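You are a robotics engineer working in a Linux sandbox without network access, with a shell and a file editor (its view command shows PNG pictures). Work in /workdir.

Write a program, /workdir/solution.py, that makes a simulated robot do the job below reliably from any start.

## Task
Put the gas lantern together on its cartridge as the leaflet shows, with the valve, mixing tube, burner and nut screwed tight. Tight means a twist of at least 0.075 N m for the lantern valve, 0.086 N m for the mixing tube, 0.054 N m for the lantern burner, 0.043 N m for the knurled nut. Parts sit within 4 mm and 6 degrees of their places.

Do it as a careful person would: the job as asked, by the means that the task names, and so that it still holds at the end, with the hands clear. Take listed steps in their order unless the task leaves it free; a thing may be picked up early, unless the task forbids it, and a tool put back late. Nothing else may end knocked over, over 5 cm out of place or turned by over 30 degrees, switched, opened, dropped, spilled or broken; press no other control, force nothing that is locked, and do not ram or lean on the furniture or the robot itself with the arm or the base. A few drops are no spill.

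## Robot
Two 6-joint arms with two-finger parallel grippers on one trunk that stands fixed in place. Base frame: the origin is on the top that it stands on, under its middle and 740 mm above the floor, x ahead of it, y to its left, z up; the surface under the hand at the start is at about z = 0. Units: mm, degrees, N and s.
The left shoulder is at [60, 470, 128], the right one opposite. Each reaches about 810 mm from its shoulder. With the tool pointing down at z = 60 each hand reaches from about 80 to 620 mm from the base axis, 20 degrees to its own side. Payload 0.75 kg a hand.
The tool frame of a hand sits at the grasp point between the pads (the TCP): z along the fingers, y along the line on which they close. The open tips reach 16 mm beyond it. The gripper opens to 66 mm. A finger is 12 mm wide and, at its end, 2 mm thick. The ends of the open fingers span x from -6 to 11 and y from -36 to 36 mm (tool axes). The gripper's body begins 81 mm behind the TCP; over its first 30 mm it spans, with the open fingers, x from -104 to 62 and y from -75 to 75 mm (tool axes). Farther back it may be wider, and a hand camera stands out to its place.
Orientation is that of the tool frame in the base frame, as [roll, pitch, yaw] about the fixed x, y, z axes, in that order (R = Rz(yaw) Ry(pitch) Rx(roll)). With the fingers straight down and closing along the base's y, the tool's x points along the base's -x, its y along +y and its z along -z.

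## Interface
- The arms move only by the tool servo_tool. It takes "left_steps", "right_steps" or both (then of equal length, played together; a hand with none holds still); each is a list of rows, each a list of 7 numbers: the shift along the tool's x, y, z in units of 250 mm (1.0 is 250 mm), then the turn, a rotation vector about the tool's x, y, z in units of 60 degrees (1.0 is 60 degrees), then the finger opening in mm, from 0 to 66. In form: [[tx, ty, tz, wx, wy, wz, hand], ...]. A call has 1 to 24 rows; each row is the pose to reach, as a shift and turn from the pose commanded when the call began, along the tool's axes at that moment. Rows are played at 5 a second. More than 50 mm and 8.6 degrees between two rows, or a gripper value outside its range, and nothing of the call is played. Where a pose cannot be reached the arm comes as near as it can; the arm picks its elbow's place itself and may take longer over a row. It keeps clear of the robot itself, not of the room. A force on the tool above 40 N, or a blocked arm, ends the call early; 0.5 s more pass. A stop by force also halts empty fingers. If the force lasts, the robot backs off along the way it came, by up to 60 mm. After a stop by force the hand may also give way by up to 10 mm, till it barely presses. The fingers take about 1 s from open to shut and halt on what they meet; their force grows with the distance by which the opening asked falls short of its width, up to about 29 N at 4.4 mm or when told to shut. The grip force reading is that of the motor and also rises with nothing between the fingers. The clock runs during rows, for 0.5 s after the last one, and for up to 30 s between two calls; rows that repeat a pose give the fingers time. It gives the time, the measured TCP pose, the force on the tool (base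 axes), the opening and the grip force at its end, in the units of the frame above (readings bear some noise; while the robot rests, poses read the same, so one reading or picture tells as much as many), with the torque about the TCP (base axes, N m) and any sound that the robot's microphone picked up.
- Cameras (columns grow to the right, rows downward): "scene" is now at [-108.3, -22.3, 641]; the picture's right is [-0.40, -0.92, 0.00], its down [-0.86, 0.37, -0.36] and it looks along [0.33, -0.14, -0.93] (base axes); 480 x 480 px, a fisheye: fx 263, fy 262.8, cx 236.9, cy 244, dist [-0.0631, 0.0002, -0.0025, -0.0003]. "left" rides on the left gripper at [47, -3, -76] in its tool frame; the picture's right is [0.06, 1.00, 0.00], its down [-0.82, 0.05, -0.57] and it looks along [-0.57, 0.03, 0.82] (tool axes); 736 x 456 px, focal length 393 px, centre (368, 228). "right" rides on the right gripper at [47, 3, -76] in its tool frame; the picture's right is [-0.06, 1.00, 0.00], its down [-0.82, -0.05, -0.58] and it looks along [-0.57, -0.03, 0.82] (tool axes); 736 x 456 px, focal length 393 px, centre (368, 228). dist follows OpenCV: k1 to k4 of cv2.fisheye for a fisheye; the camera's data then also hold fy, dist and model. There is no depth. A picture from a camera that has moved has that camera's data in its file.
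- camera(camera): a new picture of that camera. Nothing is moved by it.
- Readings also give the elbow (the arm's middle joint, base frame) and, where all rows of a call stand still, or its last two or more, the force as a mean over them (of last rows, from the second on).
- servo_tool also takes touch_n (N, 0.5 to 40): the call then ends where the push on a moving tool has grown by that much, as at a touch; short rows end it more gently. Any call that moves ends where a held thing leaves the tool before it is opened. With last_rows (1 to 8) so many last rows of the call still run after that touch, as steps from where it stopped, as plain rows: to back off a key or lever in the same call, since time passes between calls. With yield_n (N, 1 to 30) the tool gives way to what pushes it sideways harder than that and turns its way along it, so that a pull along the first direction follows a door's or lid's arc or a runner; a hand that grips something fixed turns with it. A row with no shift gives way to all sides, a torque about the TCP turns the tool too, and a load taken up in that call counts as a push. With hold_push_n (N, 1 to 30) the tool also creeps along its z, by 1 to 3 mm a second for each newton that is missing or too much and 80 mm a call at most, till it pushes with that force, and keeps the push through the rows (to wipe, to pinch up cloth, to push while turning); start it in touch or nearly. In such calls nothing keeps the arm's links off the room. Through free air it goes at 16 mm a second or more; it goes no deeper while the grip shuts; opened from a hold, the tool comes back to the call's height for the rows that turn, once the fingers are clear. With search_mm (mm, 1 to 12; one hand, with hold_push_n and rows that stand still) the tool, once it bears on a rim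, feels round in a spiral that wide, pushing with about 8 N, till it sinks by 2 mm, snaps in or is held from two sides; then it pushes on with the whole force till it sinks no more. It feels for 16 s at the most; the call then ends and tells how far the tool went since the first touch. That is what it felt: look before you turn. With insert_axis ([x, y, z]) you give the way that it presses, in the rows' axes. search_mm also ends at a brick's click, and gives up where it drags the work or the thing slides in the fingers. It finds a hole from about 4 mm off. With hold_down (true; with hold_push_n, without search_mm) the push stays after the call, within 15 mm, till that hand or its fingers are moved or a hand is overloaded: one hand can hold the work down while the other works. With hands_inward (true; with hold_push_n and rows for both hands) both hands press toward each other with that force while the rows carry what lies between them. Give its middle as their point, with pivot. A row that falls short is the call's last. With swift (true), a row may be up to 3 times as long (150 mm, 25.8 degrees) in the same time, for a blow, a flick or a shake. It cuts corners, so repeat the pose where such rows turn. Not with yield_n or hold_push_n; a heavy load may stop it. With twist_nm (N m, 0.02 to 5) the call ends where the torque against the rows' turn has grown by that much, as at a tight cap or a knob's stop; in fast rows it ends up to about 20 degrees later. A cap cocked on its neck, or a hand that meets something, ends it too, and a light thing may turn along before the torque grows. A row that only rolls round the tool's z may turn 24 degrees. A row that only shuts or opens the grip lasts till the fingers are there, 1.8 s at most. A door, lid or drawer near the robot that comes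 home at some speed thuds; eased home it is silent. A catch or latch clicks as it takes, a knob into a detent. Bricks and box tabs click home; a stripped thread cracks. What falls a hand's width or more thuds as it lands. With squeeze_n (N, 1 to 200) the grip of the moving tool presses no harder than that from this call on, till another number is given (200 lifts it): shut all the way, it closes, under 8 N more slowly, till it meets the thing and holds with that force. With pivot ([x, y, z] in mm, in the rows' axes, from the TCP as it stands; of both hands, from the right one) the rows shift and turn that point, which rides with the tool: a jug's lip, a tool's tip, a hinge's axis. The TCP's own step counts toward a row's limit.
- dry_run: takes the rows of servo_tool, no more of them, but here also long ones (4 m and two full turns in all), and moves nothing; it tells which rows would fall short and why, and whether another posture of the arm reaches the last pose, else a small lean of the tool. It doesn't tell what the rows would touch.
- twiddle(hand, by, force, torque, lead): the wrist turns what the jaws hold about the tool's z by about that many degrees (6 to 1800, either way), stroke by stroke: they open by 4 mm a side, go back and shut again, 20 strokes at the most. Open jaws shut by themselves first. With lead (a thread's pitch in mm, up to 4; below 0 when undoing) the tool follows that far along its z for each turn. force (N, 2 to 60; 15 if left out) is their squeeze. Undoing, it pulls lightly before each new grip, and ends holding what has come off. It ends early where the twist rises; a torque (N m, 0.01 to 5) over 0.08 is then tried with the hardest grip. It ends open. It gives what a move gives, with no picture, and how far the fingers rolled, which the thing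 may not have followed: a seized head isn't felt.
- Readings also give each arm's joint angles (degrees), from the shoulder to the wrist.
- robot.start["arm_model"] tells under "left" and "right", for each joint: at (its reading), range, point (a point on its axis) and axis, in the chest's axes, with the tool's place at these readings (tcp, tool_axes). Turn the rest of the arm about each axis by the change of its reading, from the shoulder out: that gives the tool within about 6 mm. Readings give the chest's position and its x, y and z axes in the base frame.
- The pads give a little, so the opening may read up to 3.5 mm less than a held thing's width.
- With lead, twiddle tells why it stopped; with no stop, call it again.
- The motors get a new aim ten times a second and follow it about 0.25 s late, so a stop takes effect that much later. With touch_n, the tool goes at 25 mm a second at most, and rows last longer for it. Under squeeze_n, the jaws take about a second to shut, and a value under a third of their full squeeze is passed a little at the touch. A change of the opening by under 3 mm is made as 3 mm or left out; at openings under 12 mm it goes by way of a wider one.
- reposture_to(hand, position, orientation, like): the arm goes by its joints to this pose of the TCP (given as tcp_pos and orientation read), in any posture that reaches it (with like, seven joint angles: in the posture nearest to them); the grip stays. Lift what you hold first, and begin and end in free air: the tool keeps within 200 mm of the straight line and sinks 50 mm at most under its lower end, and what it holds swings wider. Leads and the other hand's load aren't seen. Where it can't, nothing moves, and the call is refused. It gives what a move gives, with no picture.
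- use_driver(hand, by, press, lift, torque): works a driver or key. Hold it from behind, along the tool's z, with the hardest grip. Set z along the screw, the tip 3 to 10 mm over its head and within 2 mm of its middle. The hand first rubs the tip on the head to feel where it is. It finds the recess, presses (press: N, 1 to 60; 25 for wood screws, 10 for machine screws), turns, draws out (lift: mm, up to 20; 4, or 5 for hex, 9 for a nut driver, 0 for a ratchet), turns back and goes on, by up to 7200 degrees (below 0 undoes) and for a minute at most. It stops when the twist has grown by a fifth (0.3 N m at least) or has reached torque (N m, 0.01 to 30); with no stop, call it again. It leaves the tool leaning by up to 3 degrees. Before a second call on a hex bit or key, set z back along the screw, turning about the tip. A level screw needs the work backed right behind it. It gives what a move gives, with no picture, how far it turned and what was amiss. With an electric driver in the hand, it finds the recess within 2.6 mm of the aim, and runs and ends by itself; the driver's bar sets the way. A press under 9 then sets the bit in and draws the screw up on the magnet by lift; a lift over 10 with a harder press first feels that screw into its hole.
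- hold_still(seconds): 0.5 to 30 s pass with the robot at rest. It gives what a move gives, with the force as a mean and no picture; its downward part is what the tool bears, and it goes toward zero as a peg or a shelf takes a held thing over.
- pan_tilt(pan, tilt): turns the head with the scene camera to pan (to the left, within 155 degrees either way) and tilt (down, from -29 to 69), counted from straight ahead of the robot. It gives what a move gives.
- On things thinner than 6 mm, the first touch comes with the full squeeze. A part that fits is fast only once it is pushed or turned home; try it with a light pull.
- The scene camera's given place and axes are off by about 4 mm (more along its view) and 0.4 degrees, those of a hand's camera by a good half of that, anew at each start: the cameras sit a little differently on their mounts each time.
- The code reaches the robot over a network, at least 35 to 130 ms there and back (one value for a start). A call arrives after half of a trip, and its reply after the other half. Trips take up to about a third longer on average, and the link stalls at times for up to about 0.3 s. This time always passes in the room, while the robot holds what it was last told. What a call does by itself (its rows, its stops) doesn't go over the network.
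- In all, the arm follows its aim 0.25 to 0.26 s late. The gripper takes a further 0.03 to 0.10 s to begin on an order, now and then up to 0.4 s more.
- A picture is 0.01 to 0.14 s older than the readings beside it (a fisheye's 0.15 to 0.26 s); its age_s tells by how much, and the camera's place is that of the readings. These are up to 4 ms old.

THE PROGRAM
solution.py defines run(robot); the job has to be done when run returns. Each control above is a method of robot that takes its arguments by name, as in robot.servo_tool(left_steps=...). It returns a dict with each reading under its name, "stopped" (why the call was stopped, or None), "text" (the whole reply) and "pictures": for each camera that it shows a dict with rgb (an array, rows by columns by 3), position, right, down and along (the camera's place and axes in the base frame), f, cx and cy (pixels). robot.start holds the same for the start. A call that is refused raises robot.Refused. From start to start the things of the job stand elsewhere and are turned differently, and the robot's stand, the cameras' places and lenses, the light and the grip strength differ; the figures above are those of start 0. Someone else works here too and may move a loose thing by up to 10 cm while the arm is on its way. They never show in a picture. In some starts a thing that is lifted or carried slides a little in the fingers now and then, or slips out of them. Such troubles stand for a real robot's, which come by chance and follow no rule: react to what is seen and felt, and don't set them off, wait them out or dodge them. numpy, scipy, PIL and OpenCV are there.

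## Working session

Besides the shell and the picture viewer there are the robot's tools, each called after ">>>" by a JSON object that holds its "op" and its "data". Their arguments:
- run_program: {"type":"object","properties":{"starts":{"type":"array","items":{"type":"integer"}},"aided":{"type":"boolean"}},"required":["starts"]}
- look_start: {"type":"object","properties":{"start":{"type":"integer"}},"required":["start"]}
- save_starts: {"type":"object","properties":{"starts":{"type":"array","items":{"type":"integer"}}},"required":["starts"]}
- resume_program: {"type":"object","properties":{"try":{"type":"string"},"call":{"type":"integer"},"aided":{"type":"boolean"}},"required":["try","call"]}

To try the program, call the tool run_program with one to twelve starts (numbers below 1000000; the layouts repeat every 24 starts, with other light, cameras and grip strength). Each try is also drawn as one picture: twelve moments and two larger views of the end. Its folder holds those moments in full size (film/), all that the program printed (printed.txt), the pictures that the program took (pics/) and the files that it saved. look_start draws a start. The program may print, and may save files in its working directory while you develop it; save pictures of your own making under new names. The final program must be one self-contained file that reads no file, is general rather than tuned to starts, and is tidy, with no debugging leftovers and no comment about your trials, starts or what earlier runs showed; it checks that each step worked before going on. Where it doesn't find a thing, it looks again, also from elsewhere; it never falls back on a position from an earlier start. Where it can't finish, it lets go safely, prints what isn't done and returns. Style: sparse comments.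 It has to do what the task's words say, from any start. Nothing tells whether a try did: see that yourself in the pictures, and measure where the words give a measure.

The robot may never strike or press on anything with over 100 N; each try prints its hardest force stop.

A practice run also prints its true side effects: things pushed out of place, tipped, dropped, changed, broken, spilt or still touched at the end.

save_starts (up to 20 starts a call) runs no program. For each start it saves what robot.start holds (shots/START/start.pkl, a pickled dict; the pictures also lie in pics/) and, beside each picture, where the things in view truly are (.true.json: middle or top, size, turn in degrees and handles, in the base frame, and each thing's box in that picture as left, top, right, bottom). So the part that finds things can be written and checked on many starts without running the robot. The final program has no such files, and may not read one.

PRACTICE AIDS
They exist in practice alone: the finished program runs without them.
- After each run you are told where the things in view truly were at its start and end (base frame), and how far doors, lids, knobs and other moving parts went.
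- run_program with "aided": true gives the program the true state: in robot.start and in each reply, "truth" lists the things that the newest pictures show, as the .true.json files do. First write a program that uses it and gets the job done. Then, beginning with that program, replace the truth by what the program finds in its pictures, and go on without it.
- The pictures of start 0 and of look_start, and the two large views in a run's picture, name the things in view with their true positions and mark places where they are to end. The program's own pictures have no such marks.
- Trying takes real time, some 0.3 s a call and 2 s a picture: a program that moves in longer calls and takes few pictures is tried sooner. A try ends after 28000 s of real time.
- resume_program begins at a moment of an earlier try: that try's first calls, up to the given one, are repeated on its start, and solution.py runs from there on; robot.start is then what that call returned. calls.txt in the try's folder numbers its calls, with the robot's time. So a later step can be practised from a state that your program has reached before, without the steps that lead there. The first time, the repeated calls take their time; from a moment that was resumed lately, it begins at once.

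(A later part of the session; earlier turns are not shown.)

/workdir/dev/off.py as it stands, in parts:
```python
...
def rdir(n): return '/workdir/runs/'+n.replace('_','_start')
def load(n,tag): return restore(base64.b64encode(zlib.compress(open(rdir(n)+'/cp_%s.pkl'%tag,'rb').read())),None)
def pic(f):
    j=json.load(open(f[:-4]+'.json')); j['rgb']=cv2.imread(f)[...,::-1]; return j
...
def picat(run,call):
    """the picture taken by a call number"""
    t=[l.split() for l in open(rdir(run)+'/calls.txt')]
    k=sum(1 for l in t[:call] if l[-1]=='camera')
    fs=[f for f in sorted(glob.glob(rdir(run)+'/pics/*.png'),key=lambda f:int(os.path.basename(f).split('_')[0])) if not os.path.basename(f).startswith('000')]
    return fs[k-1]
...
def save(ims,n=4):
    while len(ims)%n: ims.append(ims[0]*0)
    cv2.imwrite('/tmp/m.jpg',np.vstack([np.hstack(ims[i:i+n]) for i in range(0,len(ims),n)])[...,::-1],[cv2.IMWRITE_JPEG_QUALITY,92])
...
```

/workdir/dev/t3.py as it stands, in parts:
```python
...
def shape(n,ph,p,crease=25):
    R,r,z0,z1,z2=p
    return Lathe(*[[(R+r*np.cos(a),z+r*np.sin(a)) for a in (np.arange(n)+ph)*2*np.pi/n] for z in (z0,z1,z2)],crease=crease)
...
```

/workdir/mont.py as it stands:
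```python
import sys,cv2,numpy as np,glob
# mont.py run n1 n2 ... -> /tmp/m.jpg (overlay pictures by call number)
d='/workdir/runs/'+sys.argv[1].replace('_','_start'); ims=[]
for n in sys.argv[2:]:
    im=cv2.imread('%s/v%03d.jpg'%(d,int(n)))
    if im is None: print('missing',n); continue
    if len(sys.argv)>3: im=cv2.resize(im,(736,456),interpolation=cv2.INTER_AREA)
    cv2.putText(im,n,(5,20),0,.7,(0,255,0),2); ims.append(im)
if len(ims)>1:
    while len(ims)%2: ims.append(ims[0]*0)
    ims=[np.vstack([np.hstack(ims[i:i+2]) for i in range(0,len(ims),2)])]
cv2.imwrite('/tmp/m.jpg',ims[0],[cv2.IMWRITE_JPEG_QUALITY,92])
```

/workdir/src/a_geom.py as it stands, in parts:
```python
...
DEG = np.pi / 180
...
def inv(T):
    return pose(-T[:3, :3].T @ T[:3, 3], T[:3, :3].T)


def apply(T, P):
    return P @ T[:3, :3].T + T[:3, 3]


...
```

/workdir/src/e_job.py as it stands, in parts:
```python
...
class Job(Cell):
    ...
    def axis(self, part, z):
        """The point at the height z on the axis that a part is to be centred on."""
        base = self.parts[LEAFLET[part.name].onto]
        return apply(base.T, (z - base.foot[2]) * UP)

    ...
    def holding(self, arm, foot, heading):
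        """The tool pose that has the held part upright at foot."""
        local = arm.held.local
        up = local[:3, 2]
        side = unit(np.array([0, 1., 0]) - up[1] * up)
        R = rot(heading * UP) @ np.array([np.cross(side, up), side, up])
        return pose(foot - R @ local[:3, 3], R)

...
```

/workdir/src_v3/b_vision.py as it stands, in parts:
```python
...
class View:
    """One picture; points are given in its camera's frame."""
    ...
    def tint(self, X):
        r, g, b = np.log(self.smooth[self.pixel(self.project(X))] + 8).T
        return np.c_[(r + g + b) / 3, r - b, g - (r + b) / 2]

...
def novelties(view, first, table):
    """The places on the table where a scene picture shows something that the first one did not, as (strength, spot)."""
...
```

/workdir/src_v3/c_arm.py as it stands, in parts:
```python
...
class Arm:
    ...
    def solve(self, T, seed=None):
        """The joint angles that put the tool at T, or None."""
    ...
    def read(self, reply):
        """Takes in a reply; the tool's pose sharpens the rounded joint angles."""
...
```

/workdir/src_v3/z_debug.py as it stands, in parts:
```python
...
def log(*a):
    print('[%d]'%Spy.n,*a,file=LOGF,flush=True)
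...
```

>>> {"op": "run_program", "data": {"starts": [21,10,8], "aided": true}}

```text
start 21: the program ran to its end; ended at 910 s after 360 calls; force stops 0; side effects: none; picture: runs/028_start21/film.png
truly, at the start (base frame, mm): globe seat middle [80.0, 293.0, 8.0], turned -64.0 degrees; mesh mantle middle [295.0, 290.0, 15.0], turned -59.0 degrees; wire guard middle [263.0, -171.0, 36.0], turned -87.0 degrees; glass globe middle [281.0, -306.0, 50.0], turned -86.0 degrees; heat shield middle [175.0, -139.0, 7.0], turned -90.0 degrees; lantern hood middle [55.0, -270.0, 13.0], turned -95.0 degrees; lantern valve middle [55.0, 177.0, 22.0], turned -71.0 degrees; mixing tube middle [281.0, 71.0, 28.0], turned -99.0 degrees; lantern burner middle [383.0, 183.0, 47.0], turned -107.0 degrees; knurled nut middle [149.0, -241.0, 10.0], turned -85.0 degrees; lantern leaflet middle [447.0, -197.0, 133.0], turned -84.0 degrees; gas cartridge middle [178.0, 0.0, 48.0], turned -90.0 degrees; jet holder middle [128.0, 188.0, 6.0], turned -99.0 degrees
truly, at the end (base frame, mm): globe seat middle [169.0, -1.0, 124.0], turned -65.0 degrees; mesh mantle middle [295.0, 290.0, 15.0], turned -59.0 degrees; wire guard middle [263.0, -171.0, 36.0], turned -87.0 degrees; glass globe middle [281.0, -306.0, 50.0], turned -86.0 degrees; heat shield middle [175.0, -139.0, 7.0], turned -90.0 degrees; lantern hood middle [55.0, -270.0, 13.0], turned -95.0 degrees; mixing tube middle [290.0, 23.0, 13.0], turned 144.0 degrees; lantern burner middle [383.0, 183.0, 47.0], turned -107.0 degrees; knurled nut middle [149.0, -241.0, 10.0], turned -85.0 degrees; lantern leaflet middle [447.0, -197.0, 133.0], turned -84.0 degrees; jet holder middle [127.0, 190.0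, 6.0], turned -100.0 degrees
valve: it is not where it was
tube: out of reach
tube: out of reach
tube: out of reach
tube: it was not found
tube: it is not where it was
tube: it was not found
tube: it is not where it was
Not done: tube, burner, mantle, guard, globe, shield, hood, nut

start 10: the program ran to its end; ended at 697 s after 318 calls; force stops 0; side effects: none; picture: runs/028_start10/film.png
truly, at the start (base frame, mm): globe seat middle [290.0, -355.0, 8.0], turned 128.0 degrees; mesh mantle middle [191.0, -416.0, 15.0], turned 66.0 degrees; wire guard middle [63.0, 116.0, 36.0], turned 81.0 degrees; glass globe middle [-5.0, 229.0, 50.0], turned 97.0 degrees; heat shield middle [217.0, 22.0, 7.0], turned 86.0 degrees; lantern hood middle [225.0, 190.0, 13.0], turned 122.0 degrees; lantern valve middle [232.0, -250.0, 22.0], turned 66.0 degrees; mixing tube middle [21.0, -286.0, 28.0], turned 104.0 degrees; lantern burner middle [-33.0, -268.0, 47.0], turned 114.0 degrees; knurled nut middle [322.0, -10.0, 10.0], turned 52.0 degrees; gas cartridge middle [121.0, -100.0, 48.0], turned 90.0 degrees; jet holder middle [27.0, -228.0, 6.0], turned 78.0 degrees
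truly, at the end (base frame, mm): gas jet middle [26.0, -229.0, 15.0], turned 78.0 degrees; globe seat middle [290.0, -355.0, 8.0], turned 128.0 degrees; mesh mantle middle [191.0, -416.0, 15.0], turned 66.0 degrees; wire guard middle [63.0, 116.0, 36.0], turned 81.0 degrees; glass globe middle [-5.0, 229.0, 50.0], turned 97.0 degrees; heat shield middle [217.0, 22.0, 7.0], turned 86.0 degrees; lantern hood middle [225.0, 190.0, 13.0], turned 122.0 degrees; lantern valve middle [140.0, -98.0, 108.0], turned 100.0 degrees; mixing tube middle [21.0, -286.0, 28.0], turned 104.0 degrees; lantern burner middle [-33.0, -268.0, 47.0], turned 114.0 degrees; knurled nut middle [322.0, -10.0, 10.0], turned 52.0 degrees; jet holder middle [27.0, -228.0, 6.0], turned 78.0 degrees; gas cartridge middle [122.0, -100.0, 48.0], turned 90.0 degrees
jet: it was not found
jet: it was not found
jet: it was not found
jet: it was not found
jet: it was not found
jet: it was not found
jet: it was not found
Not done: jet, seat, tube, burner, mantle, guard, globe, shield, hood, nut

start 8: the program ran to its end; ended at 1392 s after 633 calls; force stops 0; side effects: none; picture: runs/028_start8/film.png
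truly, at the start (base frame, mm): globe seat middle [38.0, 202.0, 8.0], turned -107.0 degrees; mesh mantle middle [64.0, 327.0, 15.0], turned -78.0 degrees; wire guard middle [265.0, -151.0, 36.0], turned -96.0 degrees; glass globe middle [266.0, -261.0, 50.0], turned -98.0 degrees; heat shield middle [150.0, -124.0, 7.0], turned -68.0 degrees; lantern hood middle [137.0, -272.0, 13.0], turned -54.0 degrees; lantern valve middle [9.0, 113.0, 22.0], turned -92.0 degrees; mixing tube middle [256.0, 216.0, 28.0], turned -123.0 degrees; lantern burner middle [284.0, 329.0, 47.0], turned -109.0 degrees; knurled nut middle [26.0, -160.0, 10.0], turned -88.0 degrees; gas cartridge middle [178.0, 50.0, 48.0], turned -90.0 degrees; jet holder middle [165.0, 219.0, 6.0], turned -116.0 degrees; lantern leaflet middle [454.0, -241.0, 133.0], turned -100.0 degrees
truly, at the end (base frame, mm): globe seat middle [170.0, 49.0, 124.0], turned -96.0 degrees; mesh mantle middle [169.0, 49.0, 199.0], turned -132.0 degrees; wire guard middle [170.0, 47.0, 155.0], turned -95.0 degrees; glass globe middle [259.0, -276.0, 30.0], turned -44.0 degrees; heat shield middle [150.0, -124.0, 7.0], turned -68.0 degrees; lantern hood middle [137.0, -272.0, 13.0], turned -54.0 degrees; mixing tube middle [169.0, 49.0, 147.0], turned -38.0 degrees; lantern burner middle [169.0, 49.0, 212.0], turned -157.0 degrees; knurled nut middle [26.0, -160.0, 10.0], turned -88.0 degrees; lantern leaflet middle [454.0, -241.0, 133.0], turned -100.0 degrees; jet holder middle [165.0, 219.0, 6.0], turned -116.0 degrees
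tube: out of reach
tube: out of reach
tube: out of reach
globe: out of reach
globe: it is not where it was
globe: the fingers did not get hold of it
globe: out of reach
globe: out of reach
globe: out of reach
globe: out of reach
Not done: globe, shield, hood, nut
```

```bash
cd /workdir; for r in 21 8; do echo == $r; grep -E "EXPERIMENT|TOPPLED|TROUBLE|plan |STATE|held True|held False|closed|truth|no room" runs/028_start$r/log.txt | sed 's/  */ /g' | cut -c1-175 | grep -v -E "closed" | head -70; done
```

```text
== 21
[0] EXPERIMENT 55 {'valve': 1, 'tube': 1, 'burner': 1, 'mantle': 1, 'nut': 1}
[38] STATE
[38] plan valve 42.4 left [ 0. -89.16 -76.6 ] 
[44] TROUBLE valve it is not where it was < assemble m topple take straddle w [30.0, 65.9]
[45] truth T([-4.0, 183.0] z[0.0, 44.0] y-74.0 t0 @45) T([178.0, 0.0] z[0.0, 95.0] y-90.0 t0 @45)
[49] STATE
[49] plan valve 44.0 left [ 0. -100.8 -76.62] 
[64] held True [ 0.02 0.04 48.18] [-0.2 -0.09] width 15.1 T([-3.0, 186.0] z[37.0, 81.0] y-74.0 t0 @64)
[132] plan jet 43.6 left [ 0. 290.81 -76.84] 
[147] held True [ 0.22 -0.02 27.44] [ 0.09 -0.02] width 11.1 T([127.0, 191.0] z[41.0, 62.0] y-99.0 t0 @147)
[163] plan seat 44.0 left [ 0. -83.57 -76.78] 
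[178] held True [ 5.36 -40.27 26.31] [-0.38 -0.75] width 1.1 T([81.0, 299.0] z[36.0, 53.0] y-72.0 t1 @178)
[198] plan tube 40.0 left [ 0. 14.17 -76.77] 
[213] held True [-0.32 -0.02 26.72] [-0.24 -0.19] width 26.9 T([280.0, 71.0] z[38.0, 93.0] y-98.0 t0 @213)
[213] no room to topple tube
[218] TOPPLED tube T([289.0, 27.0] z[-3.0, 31.0] y-169.0 t90 @218)
[221] STATE tube LYING [289.33 28.64]
[221] plan tube 5.1 left [ 72. 0. -76.83] lying
[236] held True [38.13 -1.09 26.94] [-72.94 1.44] width 12.8 T([291.0, 20.0] z[32.0, 67.0] y-168.0 t90 @236)
[240] TROUBLE tube out of reach < assemble m mount lower glide w [12.6, 65.9]
[241] truth T([101.0, 58.0] z[169.0, 233.0] y-94.0 t24 @241) T([177.0, 0.0] z[0.0, 95.0] y-90.0 t0 @241)
[244] TROUBLE tube out of reach < assemble m mount lower glide w [12.6, 65.9]
[245] truth T([101.0, 58.0] z[170.0, 234.0] y-94.0 t24 @245) T([177.0, 0.0] z[0.0, 95.0] y-90.0 t0 @245)
[248] TROUBLE tube out of reach < assemble m mount lower glide w [12.6, 65.9]
[249] truth T([53.0, 93.0] z[170.0, 234.0] y-93.0 t24 @249) T([177.0, 0.0] z[0.0, 95.0] y-90.0 t0 @249)
[284] STATE tube MISSING T([290.0, 23.0] z[-12.0, 37.0] y144.0 t107 @284)
[284] TROUBLE tube it was not found < assemble m mount w [65.7, 65.9]
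[285] truth T([290.0, 23.0] z[-12.0, 37.0] y144.0 t107 @285) T([177.0, 0.0] z[0.0, 95.0] y-90.0 t0 @280)
[309] STATE tube WRONG [-99.05 316.87] T([290.0, 23.0] z[-12.0, 37.0] y144.0 t107 @309)
[309] plan tube 13.2 left [ 58. -14. -61.85] lying
[312] TROUBLE tube it is not where it was < assemble m mount take straddle w [27.7, 65.9]
[313] truth T([290.0, 23.0] z[-12.0, 37.0] y144.0 t107 @313) T([177.0, 0.0] z[0.0, 95.0] y-90.0 t0 @311)
[339] STATE tube MISSING T([290.0, 23.0] z[-12.0, 37.0] y144.0 t107 @339)
[339] TROUBLE tube it was not found < assemble m mount w [65.7, 65.9]
[340] truth T([290.0, 23.0] z[-12.0, 37.0] y144.0 t107 @340) T([177.0, 0.0] z[0.0, 95.0] y-90.0 t0 @340)
[353] STATE tube WRONG [-100.1 271.38] T([290.0, 23.0] z[-12.0, 37.0] y144.0 t107 @353)
[353] plan tube 12.5 left [ 58. -14. -61.85] lying
[356] TROUBLE tube it is not where it was < assemble m mount take straddle w [27.7, 65.9]
[357] truth T([290.0, 23.0] z[-12.0, 37.0] y144.0 t107 @357) T([177.0, 0.0] z[0.0, 95.0] y-90.0 t0 @357)
== 8
[0] EXPERIMENT 9 {'tube': 1, 'guard': 1, 'globe': 1, 'mantle': 1}
[38] STATE
[38] plan valve 36.5 left [ 0. 38.1 -75.39] 
[54] held True [ 0.28 -0.04 48.73] [0.08 0.01] width 15.0 T([9.0, 114.0] z[38.0, 82.0] y-93.0 t0 @54)
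[120] plan jet 42.6 left [ 0. 274.73 -75.5 ] 
[135] held True [ 0.22 -0.12 26.81] [0.24 0.46] width 11.0 T([165.0, 220.0] z[42.0, 63.0] y-115.0 t1 @135)
[153] plan seat 43.6 left [ 0. -95.1 -75.52] 
[168] held True [ 1.21 -40.29 26.69] [ 0.27 -0.89] width 1.6 T([39.0, 205.0] z[36.0, 53.0] y-111.0 t1 @168)
[184] plan tube 43.6 left [ 0. -52.44 -75.55] 
[196] held True [ 0.13 0.08 24.95] [-0.07 -0.23] width 26.5 T([255.0, 217.0] z[37.0, 92.0] y-124.0 t0 @196)
[203] TOPPLED tube T([253.0, 233.0] z[-5.0, 34.0] y-142.0 t90 @203)
[206] STATE tube LYING [250.19 235.3 ]
[206] plan tube 7.1 left [ 72. -14. -75.55] lying
[222] held True [39.02 0.06 22.86] [-73.44 -0.23] width 12.9 T([243.0, 236.0] z[28.0, 68.0] y-142.0 t90 @222)
[226] TROUBLE tube out of reach < assemble m mount lower glide w [12.7, 66.0]
[227] truth T([51.0, 133.0] z[156.0, 212.0] y71.0 t1 @227) T([178.0, 50.0] z[0.0, 95.0] y-90.0 t0 @227)
[230] TROUBLE tube out of reach < assemble m mount lower glide w [12.7, 66.0]
[231] truth T([51.0, 135.0] z[155.0, 210.0] y71.0 t1 @231) T([178.0, 50.0] z[0.0, 95.0] y-90.0 t0 @231)
[234] TROUBLE tube out of reach < assemble m mount lower glide w [12.7, 66.0]
[235] truth T([54.0, 134.0] z[155.0, 211.0] y72.0 t1 @235) T([178.0, 50.0] z[0.0, 95.0] y-90.0 t0 @235)
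[250] STATE tube LYING [252.94 236.23]
[250] plan tube 7.0 left [-70. 166. -0.53] lying
[263] held True [-31.7 0.17 25.62] [69.88 -0.36] width 12.7 T([246.0, 239.0] z[28.0, 67.0] y-141.0 t90 @263)
[353] plan burner 43.6 left [ 0. -32.23 -75.63] 
[369] held True [-0.59 -0.07 21.28] [0.18 0.16] width 22.8 T([283.0, 329.0] z[36.0, 131.0] y-110.0 t0 @369)
[431] plan mantle 41.6 left [ 0. -89.59 -75.66] 
[447] held True [-1.72 -0.06 25.27] [ 0.41 -0.17] width 26.9 T([64.0, 326.0] z[36.0, 66.0] y-78.0 t0 @447)
[447] no room to topple mantle
[452] TOPPLED mantle T([23.0, 272.0] z[-4.0, 32.0] y-151.0 t90 @452)
[457] STATE mantle LYING [ 20.53 273.14]
[457] plan mantle 14.4 left [-58. 166. 14.35] lying
[472] held True [-9.78 -0.01 20.38] [58.04 -0.12] width 27.6 T([11.0, 282.0] z[29.0, 65.0] y-152.0 t90 @472)
[490] plan guard 28.8 left [ 45. -86.84 -75.55] 
[506] held True [ 53.51 -37.33 59.76] [-45.43 0.53] width 2.5 T([266.0, -131.0] z[30.0, 103.0] y-101.0 t1 @506)
[506] no room to topple guard
[511] TOPPLED guard T([266.0, -133.0] z[0.0, 72.0] y-100.0 t0 @511)
[514] STATE
[514] plan guard 28.5 left [ 45. -86.29 -75.66] 
[530] held True [ 51.91 -36.54 58.52] [-44.77 0.42] width 3.0 T([267.0, -113.0] z[29.0, 102.0] y-105.0 t0 @530)
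[554] plan globe 35.4 right [30. 45.97 78.43] 
[567] held True [42.69 -0.59 85.06] [-30.04 0.26] width 58.9 T([255.0, -271.0] z[33.0, 134.0] y-98.0 t0 @567)
[572] TOPPLED globe T([259.0, -276.0] z[0.0, 60.0] y-44.0 t90 @572)
[588] STATE globe WRONG [ -76.27 -405.58] T([259.0, -276.0] z[0.0, 60.0] y-44.0 t90 @588)
[588] plan globe 24.9 right [58. 14. 78.43] lying
[591] TROUBLE globe out of reach < assemble m mount take straddle glide follow send w [16.1, 66.0]
[592] truth T([259.0, -276.0] z[0.0, 60.0] y-44.0 t90 @592) T([178.0, 49.0] z[0.0, 95.0] y-89.0 t0 @585)
[592] plan globe 25.3 right [58. 14. 78.43] lying
[595] TROUBLE globe it is not where it was < assemble m mount take straddle w [16.1, 66.0]
[596] truth T([259.0, -276.0] z[0.0, 60.0] y-44.0 t90 @596) T([178.0, 49.0] z[0.0, 95.0] y-89.0 t0 @585)
[602] STATE globe WRONG [-101.18 -371.73] T([259.0, -276.0] z[0.0, 60.0] y-44.0 t90 @602)
[602] plan globe 21.9 right [ 58. -14. 78.43] lying
[613] TROUBLE globe the fingers did not get hold of it < assemble m mount take close_on w [16.1, 66.0]
[614] truth T([259.0, -276.0] z[0.0, 60.0] y-44.0 t90 @614) T([178.0, 49.0] z[0.0, 95.0] y-89.0 t0 @597)
[620] STATE globe WRONG [ -98.93 -371. ] T([259.0, -276.0] z[0.0, 60.0] y-44.0 t90 @620)
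[620] plan globe 10.1 right [-58. 194. -41.57] lying
[623] TROUBLE globe out of reach < assemble m mount take straddle travel go follow send w [16.1, 66.0]
[624] truth T([259.0, -276.0] z[0.0, 60.0] y-44.0 t90 @624) T([178.0, 49.0] z[0.0, 95.0] y-89.0 t0 @597)
[624] plan globe 10.1 right [-58. 194. -41.57] lying
[625] TROUBLE globe out of reach < assemble m mount take straddle travel go follow send w [16.1, 66.0]
[626] truth T([259.0, -276.0] z[0.0, 60.0] y-44.0 t90 @626) T([178.0, 49.0] z[0.0, 95.0] y-89.0 t0 @597)
[626] plan globe 10.1 right [-58. 194. -41.57] lying
[627] TROUBLE globe out of reach < assemble m mount take straddle travel go follow send w [16.1, 66.0]
[628] truth T([259.0, -276.0] z[0.0, 60.0] y-44.0 t90 @628) T([178.0, 49.0] z[0.0, 95.0] y-89.0 t0 @597)
[628] plan globe 10.1 right [-58. 194. -41.57] lying
[629] TROUBLE globe out of reach < assemble m mount take straddle travel go follow send w [16.1, 66.0]
[630] truth T([259.0, -276.0] z[0.0, 60.0] y-44.0 t90 @630) T([178.0, 49.0] z[0.0, 95.0] y-89.0 t0 @597)
```

```bash
cd /workdir && grep -E "EXPERIMENT|TOPPLED|TROUBLE|plan |STATE|held True|held False|truth|fit holder|fit jet|-> holder" runs/028_start10/log.txt | sed 's/  */ /g' | cut -c1-175 | head -60
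```

```text
[0] EXPERIMENT 232 {'valve': 0, 'jet': 0, 'seat': 0, 'tube': 0, 'burner': 0, 'mantle': 0, 'guard': 0, 'globe': 0, 'shield': 0, 'hood': 0, 'nut': 0}
[23] fit holder score 0.46 n 156 share 1.00 d 270 (1.6s)
[26] fit holder score 0.34 n 123 share 0.92 d 332 (0.1s)
[29] fit holder score 0.46 n 143 share 1.00 d 287 (0.9s)
[31] fit holder score 0.77 n 182 share 1.00 d 235 (1.4s)
[31] -> holder True surprise 0.1 moved [-0.02 0.05 0.07] [0.01 0.04 0.02]
[35] fit holder score 0.79 n 115 share 1.00 d 378 (0.0s)
[35] -> holder True surprise 2.9 moved [-0.6 -0.37 0.19] [-0.02 0.05 -0.01]
[42] fit holder score 0.78 n 111 share 0.91 d 303 (0.1s)
[42] fit holder score 0.78 n 111 share 0.91 d 303 (0.0s)
[42] -> holder True surprise 0.2 moved [-0.06 0.1 0.05] [ 0.02 0.01 -0.03]
[47] STATE
[47] plan valve 43.8 right [ 0. 53.6 79.07] 
[62] held True [ 0.24 0.06 48.71] [-0.27 -0.04] width 15.0 T([231.0, -252.0] z[37.0, 82.0] y66.0 t0 @62)
[67] TOPPLED valve T([231.0, -253.0] z[0.0, 44.0] y69.0 t0 @67)
[70] STATE
[70] plan valve 43.8 right [ 0. 53.41 79.08] 
[84] held True [-0.48 -0.07 49.57] [-0.36 0.14] width 14.8 T([229.0, -254.0] z[37.0, 82.0] y68.0 t0 @84)
[147] plan jet 38.2 right [ 0. 468.33 79.16] 
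[150] fit holder score 0.72 n 235 share 1.00 d 172 (0.1s)
[150] fit holder score 0.72 n 235 share 1.00 d 172 (0.0s)
[150] -> holder True surprise 2.5 moved [-0.28 -0.06 0.05] [-0. 0.03 -0.02]
[152] fit holder score 0.69 n 273 share 0.87 d 134 (0.1s)
[152] fit holder score 0.69 n 272 share 0.87 d 134 (0.0s)
[152] -> holder True surprise 4.8 moved [-0.23 0.26 0.07] [-0.01 0.01 -0.02]
[162] fit jet score 0.74 n 83 share 0.64 d 112 (0.1s)
[162] held True [ 0.65 0. 27.23] [0.02 0.01] width 11.1 T([27.0, -229.0] z[41.0, 63.0] y78.0 t0 @162)
[167] TOPPLED jet T([26.0, -229.0] z[2.0, 28.0] y78.0 t17 @167)
[170] fit holder score 0.67 n 156 share 1.00 d 268 (0.1s)
[170] fit holder score 0.67 n 155 share 1.00 d 268 (0.0s)
[170] -> holder True surprise 0.4 moved [-0.04 -0.07 -0.06] [-0.01 0. -0. ]
[170] fit jet score 0.41 n 51 share 1.00 d 243 (0.9s)
[170] fit jet score 0.42 n 20 share 1.00 d 250 (0.0s)
[172] fit jet score 0.42 n 50 share 1.00 d 230 (0.7s)
[172] fit jet score 0.42 n 50 share 1.00 d 230 (0.1s)
[177] fit jet score 0.30 n 31 share 0.60 d 269 (1.1s)
[177] fit jet score 0.34 n 26 share 0.65 d 268 (0.0s)
[179] fit holder score 0.67 n 153 share 1.00 d 267 (0.1s)
[179] fit holder score 0.67 n 153 share 1.00 d 267 (0.0s)
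[179] -> holder True surprise 5.8 moved [-0.39 -0.1 -0.09] [-0.01 0.04 0.04]
[179] fit jet score 0.42 n 47 share 1.00 d 246 (0.8s)
[179] fit jet score 0.44 n 20 share 1.00 d 252 (0.1s)
[182] fit jet score 0.30 n 44 share 1.00 d 327 (0.5s)
[182] fit jet score 0.31 n 44 share 1.00 d 327 (0.0s)
[184] fit jet score 0.42 n 46 share 1.00 d 279 (1.4s)
[184] fit jet score 0.53 n 21 share 1.00 d 267 (0.0s)
[186] fit jet score 0.43 n 46 share 1.00 d 237 (1.3s)
[186] fit jet none
[186] STATE jet MISSING T([26.0, -229.0] z[2.0, 28.0] y78.0 t17 @186)
[186] TROUBLE jet it was not found < assemble m mount w [66.0, 66.0]
[187] truth T([26.0, -229.0] z[2.0, 28.0] y78.0 t17 @187) T([122.0, -100.0] z[0.0, 95.0] y90.0 t0 @187)
[192] fit holder score 0.64 n 159 share 0.84 d 241 (0.1s)
[192] fit holder score 0.64 n 159 share 0.84 d 241 (0.0s)
[192] -> holder True surprise 1.0 moved [-0.12 -0.12 0.06] [-0.02 0.02 0.01]
[192] fit jet score 0.43 n 51 share 1.00 d 244 (1.2s)
[192] fit jet none
[194] fit holder score 0.66 n 160 share 0.84 d 239 (0.1s)
[194] fit holder score 0.65 n 160 share 0.84 d 239 (0.0s)
[194] -> holder True surprise 0.1 moved [-0.01 -0.02 0.02] [-0. -0. 0.01]
[194] fit jet score 0.39 n 51 share 1.00 d 269 (1.2s)
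```

```bash
cd /workdir && cat > /tmp/a.py <<'E'
exec(open('/workdir/dev/off.py').read())
for run in ('028_21','028_8'):
    print([l.strip() for l in open(rdir(run)+'/log.txt') if 'CHECKPOINT tube_held' in l or ('vantage' in l and 'True' not in l)][3:9])
c=load('028_21','tube_held'); arm=c.arms[0]; part=arm.held; print(part.local, np.degrees(arm.heading))
print(np.degrees(arm.low),np.degrees(arm.high))
for z in (119,130,145,155,175):
    T=c.holding(arm,c.axis(part,z),arm.heading); q=arm.solve(T); print(z, q is not None and np.degrees(q))
for h in range(-180,180,15):
    out=[]
    for z in (119,160):
        q=arm.solve(c.holding(arm,c.axis(part,z),h*DEG)); out.append(None if q is None else np.degrees(q).round())
    if out[0] is not None: print(h,out)
E
python3 /tmp/a.py; sed -n '/^\[236\]/,/^\[241\]/p' runs/028_start21/log.txt | sed 's/  */ /g' | cut -c1-170
```

```text
['[213] CHECKPOINT tube_held', '[236] CHECKPOINT tube_held', '[236]    vantage 0.53 [-67.03  50.21  25.  ]', '[241]    vantage 0.52 [-67.03  50.21  25.  ]', '[245]    vantage 0.41 [-115.05   86.18   25.  ]']
['[196] CHECKPOINT tube_held', '[222] CHECKPOINT tube_held', '[222]    vantage 0.60 [-116.95   83.58    0.  ]', '[227]    vantage 0.71 [-116.95   83.58    0.  ]', '[231]    vantage 0.54 [-116.95   83.58    0.  ]', '[263] CHECKPOINT tube_held']
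[[-0.29  0.02 -0.96 38.13]
 [ 0.    1.    0.03 -1.09]
 [ 0.96  0.01 -0.29 26.94]
 [ 0.    0.    0.    1.  ]] -76.83432018081548
[-173. -102.   19. -173. -103. -173.] [173.  68. 176. 173. 124. 173.]
119 [ 78.48  -1.02 134.42   3.92 -29.04  -2.02]
130 [ 78.48  -2.64 133.6    4.27 -26.61  -2.41]
145 [ 78.48  -4.69 132.34   4.89 -23.31  -3.08]
155 [ 78.47  -5.97 131.42   5.42 -21.12  -3.64]
175 [ 78.47  -8.28 129.4    6.99 -16.81  -5.27]
-180 [array([  57.,   49.,   52.,   65.,  114., -111.]), array([  57.,   47.,   47.,   68.,  117., -104.])]
-165 [array([  54.,   38.,   73.,   67.,  100., -115.]), array([  54.,   35.,   69.,   68.,  102., -109.])]
-150 [array([  53.,   28.,   90.,   72.,   85., -118.]), array([  53.,   25.,   87.,   72.,   87., -112.])]
-135 [array([  53.,   20.,  104.,   80.,   71., -120.]), array([  53.,   16.,  101.,   78.,   73., -113.])]
-120 [array([  55.,   12.,  117.,   91.,   57., -124.]), array([  55.,    7.,  114.,   87.,   57., -115.])]
-105 [array([  60.,    5.,  127.,  109.,   42., -131.]), array([  60.,   -0.,  123.,  101.,   40., -119.])]
-90 [array([  69.,    0.,  133.,  139.,   28., -149.]), array([  69.,   -5.,  129.,  127.,   22., -135.])]
-75 [array([ 80.,  -1., 134.,  11., -29.,  -7.]), array([ 80.,  -7., 131.,  16., -21., -13.])]
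-60 [array([  90.,    2.,  131., -125.,   33.,  142.]), array([  90.,   -4.,  128., -114.,   29.,  128.])]
-45 [array([  98.,    7.,  123., -101.,   48.,  129.]), array([ 98.,   2., 120., -94.,  47., 119.])]
-30 [array([102.,  14., 113., -86.,  62., 124.]), array([102.,  10., 110., -83.,  63., 116.])]
-15 [array([103.,  23.,  99., -76.,  77., 121.]), array([103.,  19.,  96., -75.,  78., 114.])]
0 [array([102.,  32.,  84., -69.,  91., 118.]), array([102.,  29.,  81., -70.,  93., 112.])]
15 [array([100.,  42.,  66., -65., 105., 116.]), array([100.,  39.,  62., -67., 107., 110.])]
30 [array([ 98.,  54.,  41., -65., 121., 110.]), array([ 98.,  54.,  35., -70., 123., 101.])]
[236] fit tube score 0.72 n 166 share 0.66 d 103 (0.1s)
[236] -> tube True surprise 5.5 moved [-1.15 0.17 1.58] [0.7 0.12 1.52]
[236] held True [38.13 -1.09 26.94] [-72.94 1.44] width 12.8 T([291.0, 20.0] z[32.0, 67.0] y-168.0 t90 @236)
[236] CHECKPOINT tube_held
[236] vantage 0.53 [-67.03 50.21 25. ]
[236] travel spare -1 via 1
[239] fit tube score 0.71 n 162 share 0.66 d 103 (0.1s)
[239] -> tube True surprise 2.0 moved [-0. 0.48 0.15] [ 0.3 -0.13 -0.11]
[239] fit jet score 0.72 n 49 share 1.00 d 210 (0.0s)
[239] fit jet score 0.35 n 58 share 0.83 d 197 (0.0s)
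[239] -> jet True surprise 13.7 moved [0.79 0.53 0.15] [-0.04 -0.04 0.06]
[239] fit seat score 0.78 n 277 share 0.60 d 213 (0.1s)
[239] -> seat True surprise 4.0 moved [0.24 0.22 0.03] [ 0.14 -0.04 0.03]
[239] fit valve score 0.70 n 31 share 0.53 d 232 (0.0s)
[239] fit valve score 0.36 n 54 share 0.61 d 230 (0.0s)
[239] -> valve True surprise 1.5 moved [0.11 0.01 0.16] [-0.01 0.01 0.01]
[239] vantage True True foot [-70.4 69.93 176.47] lag1 -1.4 q6 29.6 Mz 0.07 w 12.6 in [38.34 -0.98 26.49] [-73.23 1.21] T([102.0, 58.0] z[169.0, 233.0] y-94.0 t24 @239)
[240] TROUBLE tube out of reach < assemble m mount lower glide w [12.6, 65.9]
[241] truth T([101.0, 58.0] z[169.0, 233.0] y-94.0 t24 @241) T([177.0, 0.0] z[0.0, 95.0] y-90.0 t0 @241)
```

```bash
cd /workdir && sed -n '/^\[572\]/,/^\[603\]/p' runs/028_start8/log.txt | grep -E "fit globe|STATE" | sed 's/  */ /g' | cut -c1-120; sed -n '/^\[250\]/,/^\[313\]/p' runs/028_start21/log.txt | grep -E "fit tube|STATE" | sed 's/  */ /g' | cut -c1-100 | tail -32; ls runs/028_start8/pics | grep scene
```

```text
[575] fit globe score 0.30 n 216 share 1.00 d 268 (5.7s)
[575] fit globe score 0.30 n 215 share 1.00 d 279 (0.1s)
[577] fit globe score 0.30 n 215 share 1.00 d 266 (8.0s)
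[577] fit globe score 0.30 n 214 share 1.00 d 266 (0.1s)
[579] fit globe score 0.31 n 203 share 0.92 d 272 (8.2s)
[579] fit globe score 0.31 n 203 share 0.92 d 272 (0.1s)
[581] fit globe score 0.37 n 149 share 0.64 d 260 (9.3s)
[581] fit globe score 0.37 n 142 share 0.61 d 260 (0.1s)
[583] fit globe score 0.28 n 245 share 1.00 d 295 (8.2s)
[583] fit globe score 0.28 n 242 share 1.00 d 296 (0.1s)
[585] fit globe score 0.44 n 93 share 0.44 d 392 (7.5s)
[585] fit globe score 0.44 n 92 share 0.45 d 392 (0.1s)
[588] fit globe score 0.35 n 223 share 1.00 d 272 (4.7s)
[588] fit globe score 0.37 n 205 share 1.00 d 256 (0.1s)
[588] STATE globe WRONG [ -76.27 -405.58] T([259.0, -276.0] z[0.0, 60.0] y-44.0 t90 @588)
[590] fit globe score 0.33 n 232 share 0.62 d 206 (0.1s)
[590] fit globe score 0.40 n 202 share 0.68 d 201 (0.0s)
[594] fit globe score 0.30 n 225 share 0.61 d 208 (0.1s)
[594] fit globe score 0.31 n 232 share 0.61 d 215 (0.0s)
[602] fit globe score 0.38 n 186 share 0.80 d 304 (7.2s)
[602] fit globe score 0.38 n 190 share 0.80 d 274 (0.1s)
[602] STATE globe WRONG [-101.18 -371.73] T([259.0, -276.0] z[0.0, 60.0] y-44.0 t90 @602)
[604] fit globe score 0.29 n 219 share 0.60 d 208 (0.1s)
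[604] fit globe score 0.47 n 201 share 0.56 d 202 (0.0s)
[606] fit globe score 0.43 n 191 share 0.49 d 171 (0.1s)
[606] fit globe score 0.46 n 197 share 0.50 d 170 (0.0s)
[620] fit globe score 0.39 n 205 share 0.88 d 304 (5.2s)
[620] fit globe score 0.39 n 205 share 0.88 d 304 (0.1s)
[620] STATE globe WRONG [ -98.93 -371. ] T([259.0, -276.0] z[0.0, 60.0] y-44.0 t90 @620)
000_scene.json
000_scene.png
004_scene.json
004_scene.png
240_scene.json
240_scene.png
241_scene.json
241_scene.png
266_scene.json
266_scene.png
270_scene.json
270_scene.png
274_scene.json
274_scene.png
288_scene.json
288_scene.png
503_scene.json
503_scene.png
504_scene.json
504_scene.png
564_scene.json
564_scene.png
565_scene.json
565_scene.png
627_scene.json
627_scene.png
628_scene.json
628_scene.png
648_scene.json
648_scene.png
652_scene.json
652_scene.png
655_scene.json
655_scene.png
670_scene.json
670_scene.png
673_scene.json
673_scene.png
680_scene.json
680_scene.png
682_scene.json
682_scene.png
684_scene.json
684_scene.png
686_scene.json
686_scene.png
689_scene.json
689_scene.png
```

```bash
cd /workdir && python3 mont.py 028_8 575 588 && cat > /tmp/a.py <<'E'
exec(open('/workdir/dev/off.py').read())
for run,tag,f in (('028_8','toppled_globe','628'),):
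    c=load(run,tag); import glob
    v=View(pic(rdir(run)+'/pics/%s_scene.png'%f)); back=inv(v.given)
    table=np.median(v.tint(apply(back, np.mgrid[0:400:15, -400:400:15, :1].reshape(3, -1).T)), 0)
    print([(round(float(s),2),p[:2]) for s,p in sorted(novelties(v,c.first,table),key=lambda t:-t[0])], c.parts['globe'].last)
    m=cv2.imread('/tmp/m.jpg'); im=cv2.resize(v.rgb[...,::-1],(m.shape[0],m.shape[0])); cv2.imwrite('/tmp/m.jpg',np.hstack([m,im])); print(m.shape)
E
python3 /tmp/a.py
```

```text
[(0.39, array([180.,  55.])), (0.39, array([190.,  85.])), (0.39, array([245.,  90.])), (0.39, array([235.,  55.])), (0.22, array([ 260., -290.])), (0.21, array([165., 225.])), (0.15, array([ 340., -310.])), (0.15, array([325.,  70.])), (0.12, array([ 100., -540.])), (0.11, array([  0., 160.])), (0.11, array([ -75., -430.])), (0.1, array([ 10., 205.])), (0.1, array([ 335., -175.])), (0.09, array([ 60., 535.])), (0.09, array([-15., 450.])), (0.09, array([  30., -440.])), (0.08, array([ 75., 360.])), (0.08, array([  60., -405.])), (0.08, array([ 55., 305.])), (0.08, array([ 95., 515.])), (0.07, array([ 40., 360.])), (0.07, array([ 60., 425.])), (0.06, array([-105.,  460.])), (0.06, array([115., 435.]))] [ 226.38 -265.81    0.  ]
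(456, 1472, 3)
```

View /tmp/m.jpg

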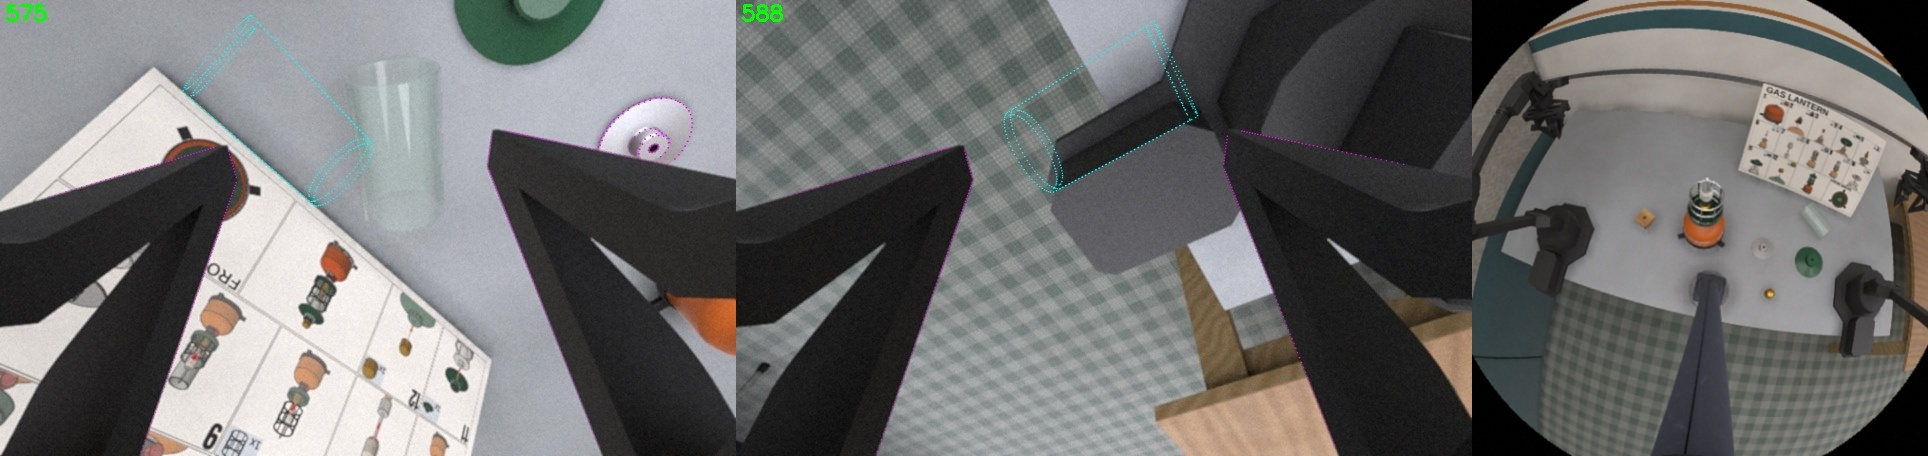

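```bash
cd /workdir && cat > /tmp/a.py <<'E'
exec(open('/workdir/dev/off.py').read())
ims=[]
for run,call in (('028_8',575),('026_12',40),('026_4',42),('026_1',41),('027_10',40),('027_2',44)):
    L=[l for l in open(rdir(run)+'/log.txt')]
    if run[:3]=='027': call=int([l for l in L if '-> globe True' in l][0][1:].split(']')[0])
    rgb=pic(picat(run,call))['rgb'].astype(np.float32); s=cv2.GaussianBlur(rgb,(0,0),1.5)
    r,g,b=np.log(s+8).transpose(2,0,1); t=g-(r+b)/2; t-=np.median(t)
    ims.append(cv2.resize(np.dstack([np.clip(100+1500*t,0,255)]*3).astype(np.uint8),None,fx=.65,fy=.65,interpolation=cv2.INTER_AREA))
save(ims,3)
E
python3 /tmp/a.py
```

```text
(no output)
```

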